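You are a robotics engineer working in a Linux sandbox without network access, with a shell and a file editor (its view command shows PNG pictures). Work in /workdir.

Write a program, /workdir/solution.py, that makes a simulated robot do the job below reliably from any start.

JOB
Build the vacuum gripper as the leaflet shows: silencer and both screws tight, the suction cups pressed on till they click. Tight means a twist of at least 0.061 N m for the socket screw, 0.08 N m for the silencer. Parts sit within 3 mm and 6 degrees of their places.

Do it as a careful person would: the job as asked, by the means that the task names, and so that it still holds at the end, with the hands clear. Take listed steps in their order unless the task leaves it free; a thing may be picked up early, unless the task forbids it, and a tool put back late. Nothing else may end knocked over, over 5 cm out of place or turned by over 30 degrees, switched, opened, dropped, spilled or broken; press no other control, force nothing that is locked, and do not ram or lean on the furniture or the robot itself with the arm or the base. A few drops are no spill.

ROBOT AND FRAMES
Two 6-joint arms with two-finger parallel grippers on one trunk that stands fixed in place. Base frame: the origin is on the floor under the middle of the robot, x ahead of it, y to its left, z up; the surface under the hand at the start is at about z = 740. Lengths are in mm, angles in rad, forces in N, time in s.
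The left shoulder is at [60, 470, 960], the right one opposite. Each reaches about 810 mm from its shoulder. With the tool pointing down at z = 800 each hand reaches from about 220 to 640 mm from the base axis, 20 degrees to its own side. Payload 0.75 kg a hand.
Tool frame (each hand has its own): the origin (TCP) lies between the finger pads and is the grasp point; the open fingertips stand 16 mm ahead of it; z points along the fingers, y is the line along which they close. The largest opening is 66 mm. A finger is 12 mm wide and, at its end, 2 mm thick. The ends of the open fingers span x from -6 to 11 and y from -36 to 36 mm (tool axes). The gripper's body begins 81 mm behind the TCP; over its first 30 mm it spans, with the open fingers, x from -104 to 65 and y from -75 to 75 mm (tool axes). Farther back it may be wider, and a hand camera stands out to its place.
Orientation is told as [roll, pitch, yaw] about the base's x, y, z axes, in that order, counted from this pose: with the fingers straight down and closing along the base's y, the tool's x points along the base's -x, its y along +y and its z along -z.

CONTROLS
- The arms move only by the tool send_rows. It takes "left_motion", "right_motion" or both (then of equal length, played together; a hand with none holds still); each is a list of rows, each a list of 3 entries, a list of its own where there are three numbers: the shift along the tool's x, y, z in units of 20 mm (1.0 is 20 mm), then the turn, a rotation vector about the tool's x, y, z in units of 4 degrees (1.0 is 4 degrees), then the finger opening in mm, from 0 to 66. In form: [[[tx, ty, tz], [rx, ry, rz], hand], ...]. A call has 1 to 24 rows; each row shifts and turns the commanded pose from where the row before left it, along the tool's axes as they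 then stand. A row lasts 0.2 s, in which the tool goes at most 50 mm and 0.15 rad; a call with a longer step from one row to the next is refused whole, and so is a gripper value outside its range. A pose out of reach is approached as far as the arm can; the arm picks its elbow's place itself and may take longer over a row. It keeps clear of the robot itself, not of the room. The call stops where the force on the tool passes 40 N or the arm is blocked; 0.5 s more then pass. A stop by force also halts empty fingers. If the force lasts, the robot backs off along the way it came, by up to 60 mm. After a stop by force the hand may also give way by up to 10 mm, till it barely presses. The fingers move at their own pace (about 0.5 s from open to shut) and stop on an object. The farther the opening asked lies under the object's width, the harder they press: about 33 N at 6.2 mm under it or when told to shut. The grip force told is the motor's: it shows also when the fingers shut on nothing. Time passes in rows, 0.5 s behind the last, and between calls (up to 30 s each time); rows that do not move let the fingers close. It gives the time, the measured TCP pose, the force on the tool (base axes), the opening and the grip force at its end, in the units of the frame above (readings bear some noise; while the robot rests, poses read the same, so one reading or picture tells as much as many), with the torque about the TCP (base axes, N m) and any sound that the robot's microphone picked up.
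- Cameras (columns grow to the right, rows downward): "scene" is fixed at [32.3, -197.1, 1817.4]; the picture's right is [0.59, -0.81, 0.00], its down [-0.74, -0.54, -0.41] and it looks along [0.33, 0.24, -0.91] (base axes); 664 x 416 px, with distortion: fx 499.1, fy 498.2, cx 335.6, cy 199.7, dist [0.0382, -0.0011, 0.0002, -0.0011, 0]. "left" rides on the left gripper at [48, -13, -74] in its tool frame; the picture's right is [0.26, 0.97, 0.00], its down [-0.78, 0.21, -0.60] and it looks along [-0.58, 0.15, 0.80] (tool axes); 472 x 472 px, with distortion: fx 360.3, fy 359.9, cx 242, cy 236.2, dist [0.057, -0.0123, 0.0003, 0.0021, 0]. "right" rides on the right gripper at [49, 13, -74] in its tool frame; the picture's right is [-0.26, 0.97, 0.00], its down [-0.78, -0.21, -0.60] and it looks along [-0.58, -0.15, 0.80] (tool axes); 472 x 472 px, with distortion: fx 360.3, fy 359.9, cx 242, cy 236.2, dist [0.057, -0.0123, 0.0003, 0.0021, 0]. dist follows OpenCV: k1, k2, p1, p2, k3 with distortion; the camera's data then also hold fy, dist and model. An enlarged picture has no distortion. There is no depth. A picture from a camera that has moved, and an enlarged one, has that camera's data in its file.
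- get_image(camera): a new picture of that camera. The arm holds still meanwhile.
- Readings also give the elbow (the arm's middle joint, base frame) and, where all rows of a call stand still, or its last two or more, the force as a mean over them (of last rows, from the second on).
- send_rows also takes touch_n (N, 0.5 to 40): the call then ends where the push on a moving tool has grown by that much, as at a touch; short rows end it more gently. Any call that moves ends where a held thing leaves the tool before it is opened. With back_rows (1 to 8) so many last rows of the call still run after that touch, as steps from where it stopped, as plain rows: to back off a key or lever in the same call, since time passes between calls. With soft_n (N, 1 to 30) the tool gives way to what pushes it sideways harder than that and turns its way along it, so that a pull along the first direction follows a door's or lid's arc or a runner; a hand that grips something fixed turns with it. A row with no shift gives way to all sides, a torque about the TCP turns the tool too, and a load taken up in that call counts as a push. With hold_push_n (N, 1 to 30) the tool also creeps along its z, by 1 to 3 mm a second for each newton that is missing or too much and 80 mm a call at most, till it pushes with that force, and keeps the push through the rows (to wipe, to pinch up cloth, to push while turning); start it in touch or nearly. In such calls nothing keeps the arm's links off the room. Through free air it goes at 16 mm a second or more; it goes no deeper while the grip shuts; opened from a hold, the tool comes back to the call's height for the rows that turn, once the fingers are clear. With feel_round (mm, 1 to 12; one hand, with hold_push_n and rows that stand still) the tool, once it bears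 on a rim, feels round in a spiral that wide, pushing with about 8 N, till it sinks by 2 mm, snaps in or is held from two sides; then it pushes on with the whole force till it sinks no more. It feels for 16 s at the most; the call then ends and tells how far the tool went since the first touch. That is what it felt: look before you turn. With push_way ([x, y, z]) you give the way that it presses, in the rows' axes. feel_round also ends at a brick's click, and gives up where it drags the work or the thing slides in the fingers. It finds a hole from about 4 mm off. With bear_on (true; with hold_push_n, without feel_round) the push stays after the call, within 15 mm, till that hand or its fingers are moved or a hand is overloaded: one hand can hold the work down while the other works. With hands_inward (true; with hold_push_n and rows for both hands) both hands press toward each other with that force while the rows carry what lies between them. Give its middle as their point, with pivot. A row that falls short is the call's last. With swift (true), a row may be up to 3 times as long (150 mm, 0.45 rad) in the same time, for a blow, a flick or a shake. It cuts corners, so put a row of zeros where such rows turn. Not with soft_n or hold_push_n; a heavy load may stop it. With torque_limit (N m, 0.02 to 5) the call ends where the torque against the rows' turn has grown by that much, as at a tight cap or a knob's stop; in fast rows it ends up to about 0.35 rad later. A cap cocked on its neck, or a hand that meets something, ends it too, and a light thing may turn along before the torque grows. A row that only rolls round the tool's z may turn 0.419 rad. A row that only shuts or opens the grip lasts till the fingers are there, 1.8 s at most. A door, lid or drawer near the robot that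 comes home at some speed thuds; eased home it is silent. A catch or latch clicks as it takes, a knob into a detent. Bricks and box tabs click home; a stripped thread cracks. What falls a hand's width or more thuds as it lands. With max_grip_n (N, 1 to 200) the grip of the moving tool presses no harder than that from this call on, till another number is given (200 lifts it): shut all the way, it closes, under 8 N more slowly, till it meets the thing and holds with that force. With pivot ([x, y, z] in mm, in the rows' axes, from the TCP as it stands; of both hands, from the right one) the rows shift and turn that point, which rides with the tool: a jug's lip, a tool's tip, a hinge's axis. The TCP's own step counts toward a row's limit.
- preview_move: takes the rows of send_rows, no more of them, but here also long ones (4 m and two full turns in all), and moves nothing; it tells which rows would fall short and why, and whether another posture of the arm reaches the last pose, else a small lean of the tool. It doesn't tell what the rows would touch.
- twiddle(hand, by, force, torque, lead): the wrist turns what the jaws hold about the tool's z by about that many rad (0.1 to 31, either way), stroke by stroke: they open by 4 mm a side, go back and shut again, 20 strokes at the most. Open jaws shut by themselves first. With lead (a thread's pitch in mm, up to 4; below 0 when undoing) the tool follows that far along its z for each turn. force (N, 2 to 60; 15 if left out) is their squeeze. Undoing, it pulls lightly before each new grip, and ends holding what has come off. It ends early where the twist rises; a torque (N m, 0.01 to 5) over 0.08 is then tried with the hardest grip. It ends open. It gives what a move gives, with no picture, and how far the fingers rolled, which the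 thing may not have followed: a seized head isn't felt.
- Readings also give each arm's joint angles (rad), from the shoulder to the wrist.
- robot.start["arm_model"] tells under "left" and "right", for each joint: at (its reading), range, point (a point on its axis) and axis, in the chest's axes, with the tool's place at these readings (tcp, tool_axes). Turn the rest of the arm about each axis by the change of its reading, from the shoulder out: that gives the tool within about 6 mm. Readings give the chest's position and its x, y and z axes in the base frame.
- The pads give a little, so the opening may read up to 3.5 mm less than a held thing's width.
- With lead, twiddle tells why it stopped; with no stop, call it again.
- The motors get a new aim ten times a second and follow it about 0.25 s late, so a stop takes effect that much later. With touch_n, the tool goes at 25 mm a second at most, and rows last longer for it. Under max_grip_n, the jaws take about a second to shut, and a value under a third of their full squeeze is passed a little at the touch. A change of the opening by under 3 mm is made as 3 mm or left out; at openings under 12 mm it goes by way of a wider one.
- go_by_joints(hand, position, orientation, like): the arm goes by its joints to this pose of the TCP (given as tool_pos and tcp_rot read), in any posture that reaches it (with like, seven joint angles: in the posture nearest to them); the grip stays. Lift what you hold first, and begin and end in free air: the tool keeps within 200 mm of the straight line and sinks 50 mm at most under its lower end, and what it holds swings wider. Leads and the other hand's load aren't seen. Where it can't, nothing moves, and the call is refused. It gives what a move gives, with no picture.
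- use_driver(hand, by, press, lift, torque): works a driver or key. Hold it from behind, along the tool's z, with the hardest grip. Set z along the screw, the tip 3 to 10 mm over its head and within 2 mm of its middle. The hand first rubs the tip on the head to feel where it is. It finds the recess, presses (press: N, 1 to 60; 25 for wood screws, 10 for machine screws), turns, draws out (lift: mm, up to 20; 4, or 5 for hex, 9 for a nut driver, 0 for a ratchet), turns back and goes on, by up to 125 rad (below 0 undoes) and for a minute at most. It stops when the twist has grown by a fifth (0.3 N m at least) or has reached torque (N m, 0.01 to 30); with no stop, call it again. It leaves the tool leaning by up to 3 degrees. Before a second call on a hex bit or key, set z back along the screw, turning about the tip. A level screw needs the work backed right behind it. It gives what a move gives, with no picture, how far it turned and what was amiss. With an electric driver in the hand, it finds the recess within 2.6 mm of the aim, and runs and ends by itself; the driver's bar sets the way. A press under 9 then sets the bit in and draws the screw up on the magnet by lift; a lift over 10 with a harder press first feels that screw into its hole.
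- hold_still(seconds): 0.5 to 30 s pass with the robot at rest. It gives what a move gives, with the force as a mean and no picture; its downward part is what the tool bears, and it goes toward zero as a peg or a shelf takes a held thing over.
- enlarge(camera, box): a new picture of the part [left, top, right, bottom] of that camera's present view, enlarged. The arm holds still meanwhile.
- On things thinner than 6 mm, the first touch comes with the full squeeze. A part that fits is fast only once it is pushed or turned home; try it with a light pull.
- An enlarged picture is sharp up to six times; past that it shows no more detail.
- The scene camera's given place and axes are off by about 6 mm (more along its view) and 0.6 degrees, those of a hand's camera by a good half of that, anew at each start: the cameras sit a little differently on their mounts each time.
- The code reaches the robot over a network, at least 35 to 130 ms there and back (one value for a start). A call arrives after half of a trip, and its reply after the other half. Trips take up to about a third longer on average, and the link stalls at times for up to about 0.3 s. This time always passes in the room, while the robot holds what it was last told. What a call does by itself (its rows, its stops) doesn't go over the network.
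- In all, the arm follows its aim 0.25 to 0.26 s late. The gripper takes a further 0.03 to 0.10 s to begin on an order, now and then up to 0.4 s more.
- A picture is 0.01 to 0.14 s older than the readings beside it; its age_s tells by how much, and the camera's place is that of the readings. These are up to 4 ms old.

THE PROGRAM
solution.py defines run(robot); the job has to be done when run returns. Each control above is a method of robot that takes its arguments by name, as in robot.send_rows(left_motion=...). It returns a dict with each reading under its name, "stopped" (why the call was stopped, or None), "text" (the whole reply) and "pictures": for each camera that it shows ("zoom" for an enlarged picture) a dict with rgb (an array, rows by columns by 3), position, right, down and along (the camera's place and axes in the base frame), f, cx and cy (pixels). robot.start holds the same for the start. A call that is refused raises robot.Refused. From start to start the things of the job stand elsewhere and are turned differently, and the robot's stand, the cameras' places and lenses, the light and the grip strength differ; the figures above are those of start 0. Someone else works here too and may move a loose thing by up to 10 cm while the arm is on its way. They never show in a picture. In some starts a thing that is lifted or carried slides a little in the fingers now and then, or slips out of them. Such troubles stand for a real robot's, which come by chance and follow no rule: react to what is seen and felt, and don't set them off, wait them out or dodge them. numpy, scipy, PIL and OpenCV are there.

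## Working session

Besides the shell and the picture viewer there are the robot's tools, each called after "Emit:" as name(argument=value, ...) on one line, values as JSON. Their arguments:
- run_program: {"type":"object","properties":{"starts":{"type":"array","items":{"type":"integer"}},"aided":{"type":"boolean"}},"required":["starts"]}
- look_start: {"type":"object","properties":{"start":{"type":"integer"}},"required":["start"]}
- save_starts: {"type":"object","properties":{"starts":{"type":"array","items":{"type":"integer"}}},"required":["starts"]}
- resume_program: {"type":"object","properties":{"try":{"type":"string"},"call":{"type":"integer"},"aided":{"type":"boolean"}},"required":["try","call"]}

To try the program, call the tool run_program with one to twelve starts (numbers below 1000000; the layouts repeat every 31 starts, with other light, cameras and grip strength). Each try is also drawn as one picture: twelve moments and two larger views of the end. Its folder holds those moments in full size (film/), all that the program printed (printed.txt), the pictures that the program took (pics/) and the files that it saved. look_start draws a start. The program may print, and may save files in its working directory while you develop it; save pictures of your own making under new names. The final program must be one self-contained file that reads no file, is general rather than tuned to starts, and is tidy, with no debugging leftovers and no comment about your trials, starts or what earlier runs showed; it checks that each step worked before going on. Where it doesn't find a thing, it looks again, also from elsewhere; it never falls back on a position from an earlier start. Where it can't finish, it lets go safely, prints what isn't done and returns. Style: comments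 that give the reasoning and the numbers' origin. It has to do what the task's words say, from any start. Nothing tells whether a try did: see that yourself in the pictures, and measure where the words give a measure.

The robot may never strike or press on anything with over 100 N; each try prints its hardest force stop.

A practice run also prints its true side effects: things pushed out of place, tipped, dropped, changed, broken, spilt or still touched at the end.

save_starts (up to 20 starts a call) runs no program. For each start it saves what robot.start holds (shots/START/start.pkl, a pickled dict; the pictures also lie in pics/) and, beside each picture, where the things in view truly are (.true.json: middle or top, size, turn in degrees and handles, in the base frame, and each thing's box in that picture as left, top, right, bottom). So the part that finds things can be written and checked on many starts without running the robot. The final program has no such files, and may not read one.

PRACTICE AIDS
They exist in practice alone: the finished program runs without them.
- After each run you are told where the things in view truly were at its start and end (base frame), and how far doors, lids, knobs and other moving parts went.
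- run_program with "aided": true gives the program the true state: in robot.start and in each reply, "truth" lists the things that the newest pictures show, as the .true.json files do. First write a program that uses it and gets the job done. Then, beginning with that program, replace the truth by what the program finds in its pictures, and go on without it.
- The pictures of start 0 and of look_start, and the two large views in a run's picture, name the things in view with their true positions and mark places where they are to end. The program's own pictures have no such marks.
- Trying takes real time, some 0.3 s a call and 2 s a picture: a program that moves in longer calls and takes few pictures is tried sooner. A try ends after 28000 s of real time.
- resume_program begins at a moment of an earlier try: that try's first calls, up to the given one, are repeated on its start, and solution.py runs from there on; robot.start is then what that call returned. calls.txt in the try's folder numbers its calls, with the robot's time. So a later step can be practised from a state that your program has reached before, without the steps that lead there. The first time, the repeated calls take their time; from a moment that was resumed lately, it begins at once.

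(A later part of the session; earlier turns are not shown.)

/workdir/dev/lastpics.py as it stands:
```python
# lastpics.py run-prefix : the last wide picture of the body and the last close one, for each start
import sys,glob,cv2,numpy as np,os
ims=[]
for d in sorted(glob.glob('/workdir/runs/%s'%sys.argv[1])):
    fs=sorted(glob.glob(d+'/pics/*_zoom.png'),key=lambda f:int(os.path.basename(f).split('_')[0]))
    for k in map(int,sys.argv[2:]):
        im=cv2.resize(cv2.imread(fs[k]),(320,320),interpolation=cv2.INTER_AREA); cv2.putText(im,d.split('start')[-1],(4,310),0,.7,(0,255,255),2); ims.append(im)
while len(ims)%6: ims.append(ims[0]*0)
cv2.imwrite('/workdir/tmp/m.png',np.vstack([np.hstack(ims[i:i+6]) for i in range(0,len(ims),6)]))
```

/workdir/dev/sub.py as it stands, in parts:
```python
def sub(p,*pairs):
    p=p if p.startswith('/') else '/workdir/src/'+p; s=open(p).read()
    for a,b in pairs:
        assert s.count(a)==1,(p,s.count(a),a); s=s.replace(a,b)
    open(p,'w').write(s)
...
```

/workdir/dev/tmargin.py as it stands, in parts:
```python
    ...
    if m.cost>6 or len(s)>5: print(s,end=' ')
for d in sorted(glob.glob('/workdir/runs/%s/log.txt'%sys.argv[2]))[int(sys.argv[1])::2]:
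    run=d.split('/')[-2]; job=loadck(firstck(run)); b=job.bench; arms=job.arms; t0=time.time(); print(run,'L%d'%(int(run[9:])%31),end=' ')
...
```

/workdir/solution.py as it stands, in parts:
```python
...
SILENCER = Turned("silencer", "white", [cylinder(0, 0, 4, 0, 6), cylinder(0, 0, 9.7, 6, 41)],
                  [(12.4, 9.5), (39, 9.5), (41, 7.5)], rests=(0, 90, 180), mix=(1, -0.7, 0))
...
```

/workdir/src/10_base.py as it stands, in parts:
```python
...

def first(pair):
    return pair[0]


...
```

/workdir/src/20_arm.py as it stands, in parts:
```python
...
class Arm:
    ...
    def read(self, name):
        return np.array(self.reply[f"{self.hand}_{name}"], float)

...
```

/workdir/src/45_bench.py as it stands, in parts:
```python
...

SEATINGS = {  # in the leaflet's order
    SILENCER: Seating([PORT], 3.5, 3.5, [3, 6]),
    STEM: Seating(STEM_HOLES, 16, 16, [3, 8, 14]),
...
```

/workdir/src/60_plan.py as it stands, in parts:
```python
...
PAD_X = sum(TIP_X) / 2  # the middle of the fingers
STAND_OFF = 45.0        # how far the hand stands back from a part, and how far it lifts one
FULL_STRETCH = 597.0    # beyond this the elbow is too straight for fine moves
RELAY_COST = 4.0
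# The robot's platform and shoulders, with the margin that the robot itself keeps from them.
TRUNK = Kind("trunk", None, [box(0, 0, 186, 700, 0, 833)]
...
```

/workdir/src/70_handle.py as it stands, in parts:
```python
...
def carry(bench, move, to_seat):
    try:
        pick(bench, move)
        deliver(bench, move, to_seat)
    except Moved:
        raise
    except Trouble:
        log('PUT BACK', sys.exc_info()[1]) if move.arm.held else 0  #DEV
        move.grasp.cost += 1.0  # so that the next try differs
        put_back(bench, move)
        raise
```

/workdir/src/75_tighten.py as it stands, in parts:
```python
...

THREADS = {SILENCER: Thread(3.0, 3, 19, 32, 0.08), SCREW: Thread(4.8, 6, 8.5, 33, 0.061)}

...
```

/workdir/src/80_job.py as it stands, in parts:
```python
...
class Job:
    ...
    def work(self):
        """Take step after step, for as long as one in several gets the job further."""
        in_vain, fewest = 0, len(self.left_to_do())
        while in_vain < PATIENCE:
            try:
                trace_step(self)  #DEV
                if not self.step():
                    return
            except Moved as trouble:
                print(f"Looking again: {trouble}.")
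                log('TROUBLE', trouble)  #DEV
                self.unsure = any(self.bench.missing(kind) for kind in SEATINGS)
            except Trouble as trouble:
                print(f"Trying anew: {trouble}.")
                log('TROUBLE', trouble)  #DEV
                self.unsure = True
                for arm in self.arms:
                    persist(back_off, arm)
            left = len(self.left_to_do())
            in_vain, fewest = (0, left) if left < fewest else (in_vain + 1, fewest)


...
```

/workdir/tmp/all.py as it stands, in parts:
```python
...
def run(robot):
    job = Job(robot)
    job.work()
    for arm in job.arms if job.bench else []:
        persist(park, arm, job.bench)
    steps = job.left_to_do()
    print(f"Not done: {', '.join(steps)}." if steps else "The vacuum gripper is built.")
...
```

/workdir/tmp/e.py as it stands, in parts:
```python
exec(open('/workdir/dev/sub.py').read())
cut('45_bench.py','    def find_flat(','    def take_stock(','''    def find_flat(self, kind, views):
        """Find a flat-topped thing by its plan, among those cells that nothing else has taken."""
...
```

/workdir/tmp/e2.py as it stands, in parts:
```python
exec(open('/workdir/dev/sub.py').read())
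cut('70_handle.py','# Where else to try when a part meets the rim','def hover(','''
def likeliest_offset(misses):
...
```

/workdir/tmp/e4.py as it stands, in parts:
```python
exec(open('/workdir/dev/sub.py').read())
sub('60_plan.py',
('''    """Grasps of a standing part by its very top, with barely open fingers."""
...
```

```bash
cd /workdir && sed -n 60,400p src/10_base.py | grep -v '#DEV$'; grep -v '#DEV$' src/20_arm.py
```

```text
    return Rotation.from_matrix(turn).as_rotvec()


def nudged(pose, step):
    """The pose after a small shift (step[:3]) and turn (step[3:]) in its own axes."""
    return pose @ frame(turn_by(step[3:]), step[:3])


def about_y(angle):
    c, s = np.cos(angle), np.sin(angle)
    return np.array([[c, 0, s], [0, 1.0, 0], [-s, 0, c]])


def about_z(angle):
    c, s = np.cos(angle), np.sin(angle)
    return np.array([[c, -s, 0], [s, c, 0], [0, 0, 1.0]])


def length(vector):
    return float(np.linalg.norm(vector))


def unit(vectors):
    vectors = np.asarray(vectors, float)
    return vectors / np.maximum(np.linalg.norm(vectors, axis=-1, keepdims=True), 1e-9)


def angle_between(a, b):
    return float(np.arccos(np.clip(unit(a) @ unit(b), -1, 1)))


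def bearing(vector):
    return float(np.arctan2(vector[1], vector[0]))


def turn_onto(a, b):
    """The shortest turn that takes direction a to direction b."""
    return turn_by(unit(np.cross(a, b)) * angle_between(a, b))


def between(a, b, share):
    """The pose that share of the way along the straight line from pose a to pose b."""
    turn = a[:3, :3] @ turn_by(share * turn_vector(a[:3, :3].T @ b[:3, :3]))
    return frame(turn, a[:3, 3] + share * (b[:3, 3] - a[:3, 3]))


def tool_turn(heading, tilt):
    """Tool axes with a level closing line and the fingers leaning by tilt toward heading."""
    return about_z(heading) @ about_y(-tilt) @ TOOL_DOWN


# ---------------------------------------------------------------------------------------------
# Arm kinematics. The lengths and ranges are those of robot.start["arm_model"]; its third joint
# has no range and is left out.
# ---------------------------------------------------------------------------------------------

SIDE = {"left": 1.0, "right": -1.0}
UPPER_ARM, ELBOW_CRANK, FOREARM, HAND = 305.85, 0.196, 300.0, 199.7
# The ranges less a margin for the readings' errors. The wrist stays bent to one side, since its
# two roll joints would flip over on the way to the other.
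JOINT_LOW = np.array([-2.9, -1.7, 0.15, -2.85, 0.25, -2.85])
JOINT_HIGH = np.array([2.9, 1.2, 3.0, 2.85, 2.05, 2.85])


def shoulder(hand):
    return np.array([60.0, 470.0 * SIDE[hand], 960.0])


def chain(hand, q):
    """The tool's pose, and a point on and the direction of each joint's axis."""
    mirror = -SIDE[hand]
    waist = about_z(mirror * q[0])
    start = shoulder(hand)
    elbow = start + waist @ about_y(q[1] + ELBOW_CRANK)[:, 2] * UPPER_ARM
    forearm = waist @ about_y(q[1] + q[2]) @ about_z(mirror * q[3])
    wrist = elbow + forearm[:, 2] * FOREARM
    tool = forearm @ about_y(q[4]) @ about_z(mirror * q[5])
    points = np.array([start, start, elbow, wrist, wrist, wrist])
    axes = np.array([mirror * UP, waist[:, 1], waist[:, 1], mirror * forearm[:, 2],
                     forearm[:, 1], mirror * tool[:, 2]])
    return frame(tool, wrist + tool[:, 2] * HAND), points, axes


def forward(hand, q):
    return chain(hand, q)[0]


def levers(hand, q):
    """How far the TCP goes for each rad of each joint (3 x 6)."""
    pose, points, axes = chain(hand, q)
    return np.cross(axes, pose[:3, 3] - points).T


def stretch(hand, pose):
    """The distance from the shoulder to the wrist."""
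    return length(pose[:3, 3] - pose[:3, 2] * HAND - shoulder(hand))


def backward(hand, pose):
    """The elbow-up joint angles for a tool pose; one out of reach gives the stretched arm."""
    mirror = -SIDE[hand]
    wrist = pose[:3, 3] - pose[:3, 2] * HAND - shoulder(hand)
    span = min(length(wrist), UPPER_ARM + FOREARM - 0.5)
    slope = np.arctan2(length(wrist[:2]), wrist[2])
    upper = slope - np.arccos((UPPER_ARM**2 + span**2 - FOREARM**2) / (2 * UPPER_ARM * span))
    fore = slope + np.arccos((FOREARM**2 + span**2 - UPPER_ARM**2) / (2 * FOREARM * span))
    rest = (about_z(bearing(wrist)) @ about_y(fore)).T @ pose[:3, :3]
    return np.array([mirror * bearing(wrist), upper - ELBOW_CRANK, fore - upper + ELBOW_CRANK,
                     mirror * np.arctan2(rest[1, 2], rest[0, 2]),
                     np.arccos(np.clip(rest[2, 2], -1, 1)),
                     mirror * np.arctan2(rest[2, 1], -rest[2, 0])])


# ---------------------------------------------------------------------------------------------
# One arm: where it truly is, and how to move it in spite of its friction
# ---------------------------------------------------------------------------------------------

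OPEN = 66.0
ROW_MM, ROW_RAD, ROLL_RAD, ROWS_PER_CALL = 48.0, 0.145, 0.41, 24  # inside the limits of send_rows
STIFFNESS = np.array([43, 265, 227, 78, 80, 10.4]) * 1000  # of the joints, in N mm / rad


class Stopped(Trouble):
    """A move was ended early: by a force, by the arm's limits, or by a part leaving the fingers."""


class Arm:
    def __init__(self, robot, hand):
        self.robot, self.hand = robot, hand
        self.reply = robot.start
        self.other = self           # the other arm, which shares each reply
        self.held = None            # the part in the fingers, with its pose in the tool's axes
        self.offsets = np.zeros(6)  # true joint angles minus their readings
        self.aim = forward(hand, self.reading + self.lead(self.reading, np.zeros(6)))
        self.way = np.zeros(6)      # the direction in which each joint was last driven
        self.grip = OPEN
        self.sounds = ""            # what has been heard during this arm's moves
        self.white_balance = np.ones(3, np.float32)
        read = frame(Rotation.from_euler("xyz", self.read("tcp_rot")).as_matrix() @ TOOL_DOWN,
                     self.read("tool_pos"))
        self.given_mount = inverse(read) @ given_pose(robot.start["pictures"][hand])
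        self.mount = self.given_mount  # the camera's true pose in the tool's axes

    def read(self, name):
        return np.array(self.reply[f"{self.hand}_{name}"], float)

    @property
    def reading(self):
        """The joint readings. They come in steps of 1.5 mrad; the TCP's reading refines them."""
        q = np.delete(self.read("joint angles"), 2)
        miss = self.read("tool_pos") - forward(self.hand, q)[:3, 3]
        return q + np.linalg.pinv(levers(self.hand, q)) @ miss

    @property
    def joints(self):
        return self.reading + self.offsets

    @property
    def pose(self):
        return forward(self.hand, self.joints)

    @property
    def opening(self):
        return float(self.read("grip_width"))

    @property
    def is_empty(self):
        return self.opening < 2.5  # the thinnest thing, a screw's shank, reads about 3.5

    @property
    def twist(self):
        """The torque in N m against a clockwise roll. It is the last joint's, with little friction."""
        return -float(self.read("ft_torque") @ forward(self.hand, self.reading)[:3, 2])

    def lead(self, q, way):
        """How far each joint's command must lie ahead of the joint to drive it that way.

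        A joint stays put until its spring beats its friction, and gravity bends the spring.
        At the shoulder both grow with the arm's overhang.
        """
        overhang = UPPER_ARM * np.sin(q[1] + ELBOW_CRANK)
        slack = np.array([2.4, 13.5 + 0.032 * overhang, 6.0, 2.0, 3.0, 2.5])
        sag = np.array([0.0, -0.07 * overhang, 3.0, 0.0, -15.0, 0.0])
        return (sag + slack * way) / 1000

    def row(self, start, end):
        step = inverse(start) @ end
        return [(step[:3, 3] / 20).tolist(), (np.degrees(turn_vector(step[:3, :3])) / 4).tolist(),
                float(self.grip)]

    def send(self, aims):
        """Command the given poses, a row for each, or more where the step is too long."""
        rows = []
        for aim in aims:
            step = inverse(self.aim) @ aim
            parts = int(max(length(step[:3, 3]) / ROW_MM,
                            length(turn_vector(step[:3, :3])) / ROW_RAD)) + 1
            poses = [between(self.aim, aim, i / parts) for i in range(parts + 1)]
            rows += [self.row(a, b) for a, b in zip(poses, poses[1:])]
            self.aim = aim
        self.play(rows)

    def play(self, rows):
        for first in range(0, len(rows), ROWS_PER_CALL):
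            motion = {f"{self.hand}_motion": rows[first:first + ROWS_PER_CALL]}
            try:
                self.reply = self.other.reply = self.robot.send_rows(**motion)
            except self.robot.Refused as refusal:
                raise Trouble(f"a move was refused: {refusal}") from refusal
            self.sounds += str(self.reply.get("heard") or "")
            if self.reply["stopped"]:
                self.aim, self.way = forward(self.hand, self.reading), np.zeros(6)
                raise Stopped(self.reply["stopped"])
            if any("out of reach" in key for key in self.reply):
                # A row that falls short ends the call.
                wanted = self.aim
                self.anchor(False)
                short = wanted - self.aim
                if length(short[:3, 3]) > 12 or abs(short[:3, :3]).max() > 0.08:
                    raise Stopped("the arm could not follow")
                break

    def anchor(self, moved):
        """Infer the commanded pose, from which rows count, but which the robot does not tell.

        In the open, a joint that has just moved trails its command by the lead, and none by more.
        """
        q = self.reading
        ahead = np.clip(backward(self.hand, self.aim) - q, self.lead(q, -1), self.lead(q, 1))
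        self.aim = forward(self.hand, q + np.where(moved, self.lead(q, self.way), ahead))

    def bend(self, q, force):
        """How far past its place each joint is commanded so that the tool bears down with a force.

        A command that merely lay deeper would also push sideways, most of all with a leaning hand.
        """
        return -force * levers(self.hand, q + self.offsets)[2] / STIFFNESS

    def follow(self, path, rest=0, force=0.0):
        """Drive the joints through true angles, a row for each, with the friction made good."""
        start = last = self.reading
        aims = []
        for index, q in enumerate(np.array(path) - self.offsets):
            way = np.where(abs(q - last) > 3e-4, np.sign(q - last), self.way)
            if index == 0 and (way[1:3] != self.way[1:3]).any():
                # Take up the big joints' slack first, or the small ones would set off alone.
                aims.append(last + self.lead(last, way) + self.bend(last, force))
            aims.append(q + self.lead(q, way) + self.bend(q, force))
            self.way, last = way, q
        self.send([forward(self.hand, aim) for aim in aims + aims[-1:] * rest])
        if not force:
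            self.anchor(abs(self.reading - start) > 2e-3)

    def line(self, target, pace=14.0):
        """Go straight to a true pose, by at most pace mm a row."""
        start = self.pose
        step = inverse(start) @ target
        rows = max(length(step[:3, 3]) / pace, length(turn_vector(step[:3, :3])) / 0.12)
        path = [backward(self.hand, between(start, target, share)) for share in eased(rows)]
        self.follow(path, rest=1)

    def swing(self, *legs, rest=1):
        """Go by the joints through lists of true poses, slowing down at the end of each list."""
        path = [self.joints]
        for leg in legs:
            angles = joint_path(self.hand, path[-1], leg)
            poses = [forward(self.hand, q) for q in angles]
            steps = [inverse(a) @ b for a, b in zip(poses[:1] + poses, poses)]
            rows = np.cumsum([max(length(step[:3, 3]) / 44, length(turn_vector(step[:3, :3])) / 0.135)
                              for step in steps])
            path += [[np.interp(share * rows[-1], rows, joint) for joint in angles.T]
                     for share in eased(rows[-1])]
        self.follow(path[1:], rest)

    def settle(self, target, sideways, upward):
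        """Bring the fingertips, or the held part's foot, that near to their place at a true pose."""
        spot = self.held.pose[:3, 3] if self.held else UP * TIP

        def misses(q):
            pose = forward(self.hand, q)
            return np.r_[(apply(pose, spot) - apply(target, spot)) / (sideways, sideways, upward),
                         turn_vector(target[:3, :3].T @ pose[:3, :3]) / 0.03]

        # Each move lands nearly 1 mm off by chance, so with every try a little less will do.
        for allowed in np.linspace(1.2, 3.0, 10):
            q, miss = self.joints, misses(self.joints)
            if length(miss) < allowed or self.read("contact_force")[2] > 9:
                return  # there, or borne by something
            slopes = np.array([misses(q + step) - miss for step in np.eye(6) * 1e-4]).T * 1e4
            # Turning a big joint back through its slack lands about 1 mm off, so it may sit out.
            steps = [-np.linalg.pinv(slopes * (1, upper, elbow, 1, 1, 1)) @ miss
                     for upper in (0, 1) for elbow in (0, 1)]
            step = min(steps, key=lambda step: length(miss + slopes @ step) ** 2
                       + (step * self.way < -3e-4) @ (0, 0.8, 0.4, 0, 0, 0))
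            self.follow([q + step * min(0.85, 0.08 / (length(step) + 1e-9))], rest=1)

    def press(self, pose, force, rows=3):
        """Go to a true pose, and bear down with a force on whatever is there."""
        q = backward(self.hand, pose)
        self.way = np.sign(np.round(backward(self.hand, raised(pose, -np.sign(force))) - q, 4))
        start, q = backward(self.hand, self.aim), q - self.offsets
        end = q + self.lead(q, self.way) + self.bend(q, force)
        self.send([forward(self.hand, aim) for aim in np.linspace(start, end, rows + 1)[1:]])

    def relax(self):
        """Take the strain off the joints, which would otherwise creep on."""
        self.press(self.pose, 0, rows=2)

        self.grip = opening
        self.send([self.aim])

    def roll(self, angle):
        """Turn the last joint alone, which may go faster than the others."""
        steps = int(abs(angle) / ROLL_RAD) + 1
        self.aim = self.aim @ frame(about_z(angle))
        self.play([self.row(frame(), frame(about_z(angle / steps)))] * steps)

    def look(self, point=None, radius=None):
        """A picture, enlarged to a ball around a point if one is given."""
        lens = self.robot.start["pictures"][self.hand]
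        height, width = lens["rgb"].shape[:2]
        box = np.array([0, 0, width, height])
        if point is not None:
            x, y, depth = apply(inverse(self.pose @ self.mount), point)
            half = np.clip(lens["f"] * radius / depth, width / 12, min(width, height) / 2)
            middle = np.array([lens["cx"], lens["cy"]]) + lens["f"] * np.array([x, y]) / depth
            middle = np.clip(middle, half, np.array([width, height]) - half)
            box = np.r_[middle - half, middle + half]
        reply = self.robot.enlarge(camera=self.hand, box=[int(round(v)) for v in box])
        return View(reply["pictures"]["zoom"], self)


def joint_path(hand, start, poses):
    """Joint angles that go evenly from pose to pose. Such a path never leaves the arm's reach."""
    stops = [start] + [backward(hand, pose) for pose in poses]
    return np.concatenate([np.linspace(a, b, 9) for a, b in zip(stops, stops[1:])])


def eased(rows):
    """Shares of a way that takes that many full rows, with a gentle start and end."""
    if rows < 0.25:
        return [1.0]
    steps = np.array([0.5] * int(rows > 0.85) + [1.0] * int(np.ceil(max(rows - 1.35, 0))) + [0.6, 0.25])
    return np.cumsum(steps) / steps.sum()


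def given_pose(picture):
    axes = np.array([picture["right"], picture["down"], picture["along"]]).T
    return frame(Rotation.from_matrix(axes).as_matrix(), picture["position"])
```

```bash
cd /workdir && cat tmp/g2.txt; grep -v '#DEV$' src/30_vision.py | sed -n 1,100p; grep -v '#DEV$' src/35_body.py | grep -n "^[A-Z_, ]* = \|#\|\"\"\"" | head -50
```

```text
033_start124 L0 94s
034_start125 L1 62s
033_start126 L2 84s
# ---------------------------------------------------------------------------------------------
# Pictures, and fitting known shapes to their edges
# ---------------------------------------------------------------------------------------------

TIP = 16.0          # the fingertips stand this far ahead of the TCP
TIP_X = (-1.7, 8.3)  # a fingertip's edge; its middle lies beside the tool's axis
FLARE = 0.376       # a finger widens by this much to each side for each mm from its tip
SPLAY = 0.105       # and its inner face falls back by this much


def finger_corners(opening, side):
    """The corners of a hull around one finger, in the tool's axes."""
    corners = []
    for z, spread, inner, outer in ((TIP, 0, 0, 1), (-42, 22, 5, 24), (-53, 27, 5, 25),
                                    (-60, 25, 5, 25), (-74, 17, 6, 25)):
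        corners += [(x, side * (opening / 2 + y), z)
                    for x in (TIP_X[0] - spread, TIP_X[1] + spread) for y in (inner, outer)]
    return np.array(corners)


class View:
    """An undistorted picture from a hand, with the readings that place its camera."""

    def __init__(self, picture, arm):
        self.arm, self.reading, self.opening = arm, arm.reading, arm.opening
        self.raw = picture["rgb"]
        self.f, self.centre = picture["f"], np.array([picture["cx"], picture["cy"]])
        self.size = np.array(self.raw.shape[1::-1])
        fingers = [self.pixels(apply(inverse(arm.mount), finger_corners(self.opening, side)))
                   for side in (1, -1)]
        self.fingers = self.filled(fingers)

    @property
    def tool(self):
        return forward(self.arm.hand, self.reading + self.arm.offsets)

    @property
    def camera(self):
        return self.tool @ self.arm.mount

    def colours(self, blur=0.8):
        """The red, green and blue planes without the camera's colour cast."""
        rgb = cv2.GaussianBlur(self.raw.astype(np.float32), (0, 0), blur)
        return np.moveaxis(rgb * self.arm.white_balance, 2, 0)

    def masks(self):
        """Which pixels have the colour of which material. Ratios of the planes ignore the shade."""
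        red, green, blue = self.colours() + 1
        r, b = np.log(red / green), np.log(blue / green)
        masks = {"mat": (abs(r + 0.27) < 0.1) & (abs(b + 0.17) < 0.1),
                 "wood": (abs(r - 0.09) < 0.1) & (abs(b + 0.38) < 0.15),
                 "white": (abs(r + 0.04) < 0.1) & (abs(b + 0.11) < 0.09) & (green > 55),
                 "grey": (abs(r + 0.06) < 0.1) & (abs(b) < 0.1),
                 "brass": (abs(r - 0.17) < 0.28) & (b < -0.62),
                 "orange": (r > 0.55) & (r + b < -0.05),
                 "red": (r > 0.5) & (r + b > 0.1),
                 "blue": (r < -0.2) & (b > 0.15)}
        masks["steel"] = masks["grey"] | masks["white"]
        lit = (red + green > 45) & ~self.fingers
        return {name: mask & lit for name, mask in masks.items()}

    def pixels(self, in_camera):
        return self.centre + self.f * in_camera[..., :2] / np.maximum(in_camera[..., 2:], 1.0)

    def project(self, points):
        return self.pixels(apply(inverse(self.camera), points))

    def on_level(self, pixels, z):
        """Where the rays through these pixels meet the height z."""
        camera = self.camera
        slopes = (np.asarray(pixels, float) - self.centre) / self.f
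        rays = np.concatenate([slopes, np.ones_like(slopes[..., :1])], -1) @ camera[:3, :3].T
        return camera[:3, 3] + rays * (z - camera[2, 3]) / np.minimum(rays[..., 2:], -1e-3)

    def filled(self, hulls):
        """A mask of the convex hulls of some sets of pixels."""
        mask = np.zeros(self.raw.shape[:2], np.uint8)
        for pixels in hulls:
            hull = cv2.convexHull(np.round(np.clip(pixels, -4000, 4000) * 8).astype(np.int32))
            cv2.fillConvexPoly(mask, hull, 1, shift=3)
        return mask > 0

    def at(self, plane, pixels):
        column, row = np.moveaxis(np.clip(np.round(pixels), 0, self.size - 1).astype(int), -1, 0)
        return plane[row, column]

    def shows(self, pixels, hidden=None):
        inside = ((pixels > 2) & (pixels < self.size - 3)).all(-1)
        return inside & ~self.at(self.fingers if hidden is None else hidden, pixels)


def grown(mask, by):
    size = 2 * int(round(by)) + 1
    disc = cv2.getStructuringElement(cv2.MORPH_ELLIPSE, (size, size))
    return cv2.dilate(mask.astype(np.uint8), disc) > 0


# An outline is an array of samples along a thing's edges. Each holds a point, the edge's direction
# there, and the direction in which the thing's colour ends.
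1:# ---------------------------------------------------------------------------------------------
2:# The body, and calibrating the arms on it. Its axes: origin in the middle of its top, x toward
3:# the black ejector, z up. Sizes here and below were measured on the parts.
4:# ---------------------------------------------------------------------------------------------
6:TABLE = 740.0
7:BODY_TOP = TABLE + 61.5
8:BODY_HALF = (72.0, 52.0)
9:STEM_HOLES = np.array([(52, 34, 0), (-52, 34, 0), (52, -34, 0), (-52, -34, 0)], float)
10:SCREW_HOLES = np.array([(24, 0, 3), (-24, 0, 3)], float)  # the tops of the two bosses
11:PORT = np.array([112.0, 0.0, -10.0])                      # the silencer's thread in the ejector
24:BODY_EDGES = np.concatenate(rectangle_edges(*BODY_HALF)
35:    """The fit of the body's top in a picture, and the body's pose in the camera's axes."""
44:    """Find the body with no idea of where it is: a blue top of its size, with its holes."""
50:        top = patch & (blue > 0.72 * np.percentile(blue[patch], 70))  # its sides lie in the shade
66:    """Finds the body's place, and each arm's joint offsets and camera mount, from sightings.
70:    """
72:    # The likely sizes of the six joint offsets, of the mount's shift and of its turn.
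73:    SPREAD = np.array([0.02, 0.012, 0.012, 0.06, 0.04, 0.06, 3, 3, 3, 0.004, 0.004, 0.004])
81:        # The top looks the same after half a turn.
84:        # However sharp the edges, lens and arm are only known to about two parts in a thousand.
```

```bash
cd /workdir && python3 - <<'E'
exec(open('/workdir/dev/sub.py').read())
sub('20_arm.py',("""STIFFNESS = np.array([43, 265, 227, 78, 80, 10.4]) * 1000  # of the joints, in N mm / rad
""","""# The joints' measured stiffness in N mm / rad: their torque for each rad that they trail a command.
STIFFNESS = np.array([43, 265, 227, 78, 80, 10.4]) * 1000
"""),("""        At the shoulder both grow with the arm's overhang.
""","""        At the shoulder both grow with the arm's overhang. The figures are measured ones, in mrad.
"""))
sub('30_vision.py',("""TIP = 16.0          # the fingertips stand this far ahead of the TCP
TIP_X = (-1.7, 8.3)  # a fingertip's edge; its middle lies beside the tool's axis
FLARE = 0.376       # a finger widens by this much to each side for each mm from its tip
SPLAY = 0.105       # and its inner face falls back by this much
""","""# The fingers' shape, from the robot's data and from their outline in the hand's own pictures.
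TIP = 16.0           # the fingertips stand this far ahead of the TCP
TIP_X = (-1.7, 8.3)  # a fingertip's edge; its middle lies beside the tool's axis
FLARE = 0.376        # a finger widens by this much to each side for each mm from its tip
SPLAY = 0.105        # and its inner face falls back by this much
"""),('''        """Which pixels have the colour of which material. Ratios of the planes ignore the shade."""
''','''        """Which pixels have the colour of which material.

        Ratios of the planes ignore the shade; a tenth either way allows for the light and the grain.
        """
'''))
sub('45_bench.py',("""SEATINGS = {  # in the leaflet's order
""","""# In the leaflet's order. Only the cups are a push fit, which may take up to 24 N.
SEATINGS = {
"""))
sub('75_tighten.py',("""THREADS = {SILENCER""","""# The pitches are 1 mm and 0.8 mm (M5); the twists are those that the job asks for.
THREADS = {SILENCER"""))
sub('10_base.py',('''def first(pair):''','''SETBACKS = Trouble, ValueError  # numpy raises the latter where a picture leaves a fit undetermined


def first(pair):'''))
sub('70_handle.py',("""        raise
    except Trouble:
""","""        raise
    except SETBACKS:
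"""))
sub('80_job.py',("except Trouble as trouble:","except SETBACKS as trouble:"))
sub('60_plan.py',("""STAND_OFF = 45.0        # how far the hand stands back from a part, and how far it lifts one
FULL_STRETCH = 597.0    # beyond this the elbow is too straight for fine moves
RELAY_COST = 4.0
""","""STAND_OFF = 45.0        # how far the hand stands back from a part, and lifts one out of its holder
FULL_STRETCH = 597.0    # 9 mm short of the arm's length; a straighter elbow allows no fine moves
RELAY_COST = 4.0        # a stop on the way is about as risky as a cramped grasp; an easy one costs 0
"""))
E
cat tmp/g2.txt; python3 dev/build.py dev/x_full.py; python3 dev/names.py | head -1; OMP_NUM_THREADS=1 python3 dev/fake.py '032_start117/ck_j_57.pkl' | grep -v Trying | tail -3; python3 dev/build.py; python3 dev/names.py; awk 'length>104' solution.py;  python3 -c "import solution"; cat tmp/g2.txt
```

```text
033_start124 L0 94s
034_start125 L1 62s
033_start126 L2 84s
undefined STATE in restore
[955 1325s v83] MOVE suction cup right [ 509. -273.  754.] -> [516. -94. 844.]  w 30 cost 0.7 pick 16/440 [ 0.2  0.6 -0.6] put 16/545 [-0.   1.   0.1]
[971 1345s v88] MOVE suction cup right [ 452. -307.  754.] -> [ 518. -198.  844.]  w 30 cost 0.3 pick 0/427 [ 0.   0.8 -0.4] put 0/544 [ 0.   1.3 -0.1]
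done 1364.4000000000033 987
unused: []
unknown attrs: ['Refused', 'SPREAD', 'choice', 'default_rng', 'enlarge', 'normal', 'send_rows', 'start', 'suppress', 'uniform']
unused attrs: []
033_start124 L0 94s
034_start125 L1 62s
033_start126 L2 84s
033_start128 L4 keL6 60s
034_start129 L5 stL6 61s
```

```bash
cd /workdir
cat > dev/screwpics.py <<'E'
# screwpics.py run... : the pictures of the body taken while the cups go on (they show the screws)
import sys,glob,cv2,numpy as np,os,json
rows=[]
for d in sum((sorted(glob.glob('/workdir/runs/'+a)) for a in sys.argv[1:]),[]):
    fs=sorted(glob.glob(d+'/pics/*_zoom.png'),key=lambda f:int(os.path.basename(f).split('_')[0]))[-20:]
    fs=[fs[i] for i in (3,4,8,9,13,14,18,19)]; ims=[]
    for f in fs:
        im=cv2.resize(cv2.imread(f),(250,250),interpolation=cv2.INTER_AREA); ims.append(im)
    cv2.putText(ims[0],d.split('start')[-1],(4,240),0,.7,(0,255,255),2); rows.append(np.hstack(ims))
cv2.imwrite('/workdir/tmp/m.png',np.vstack(rows))
E
python3 dev/screwpics.py '035_start20[0-5]'
```

```text
(no output)
```

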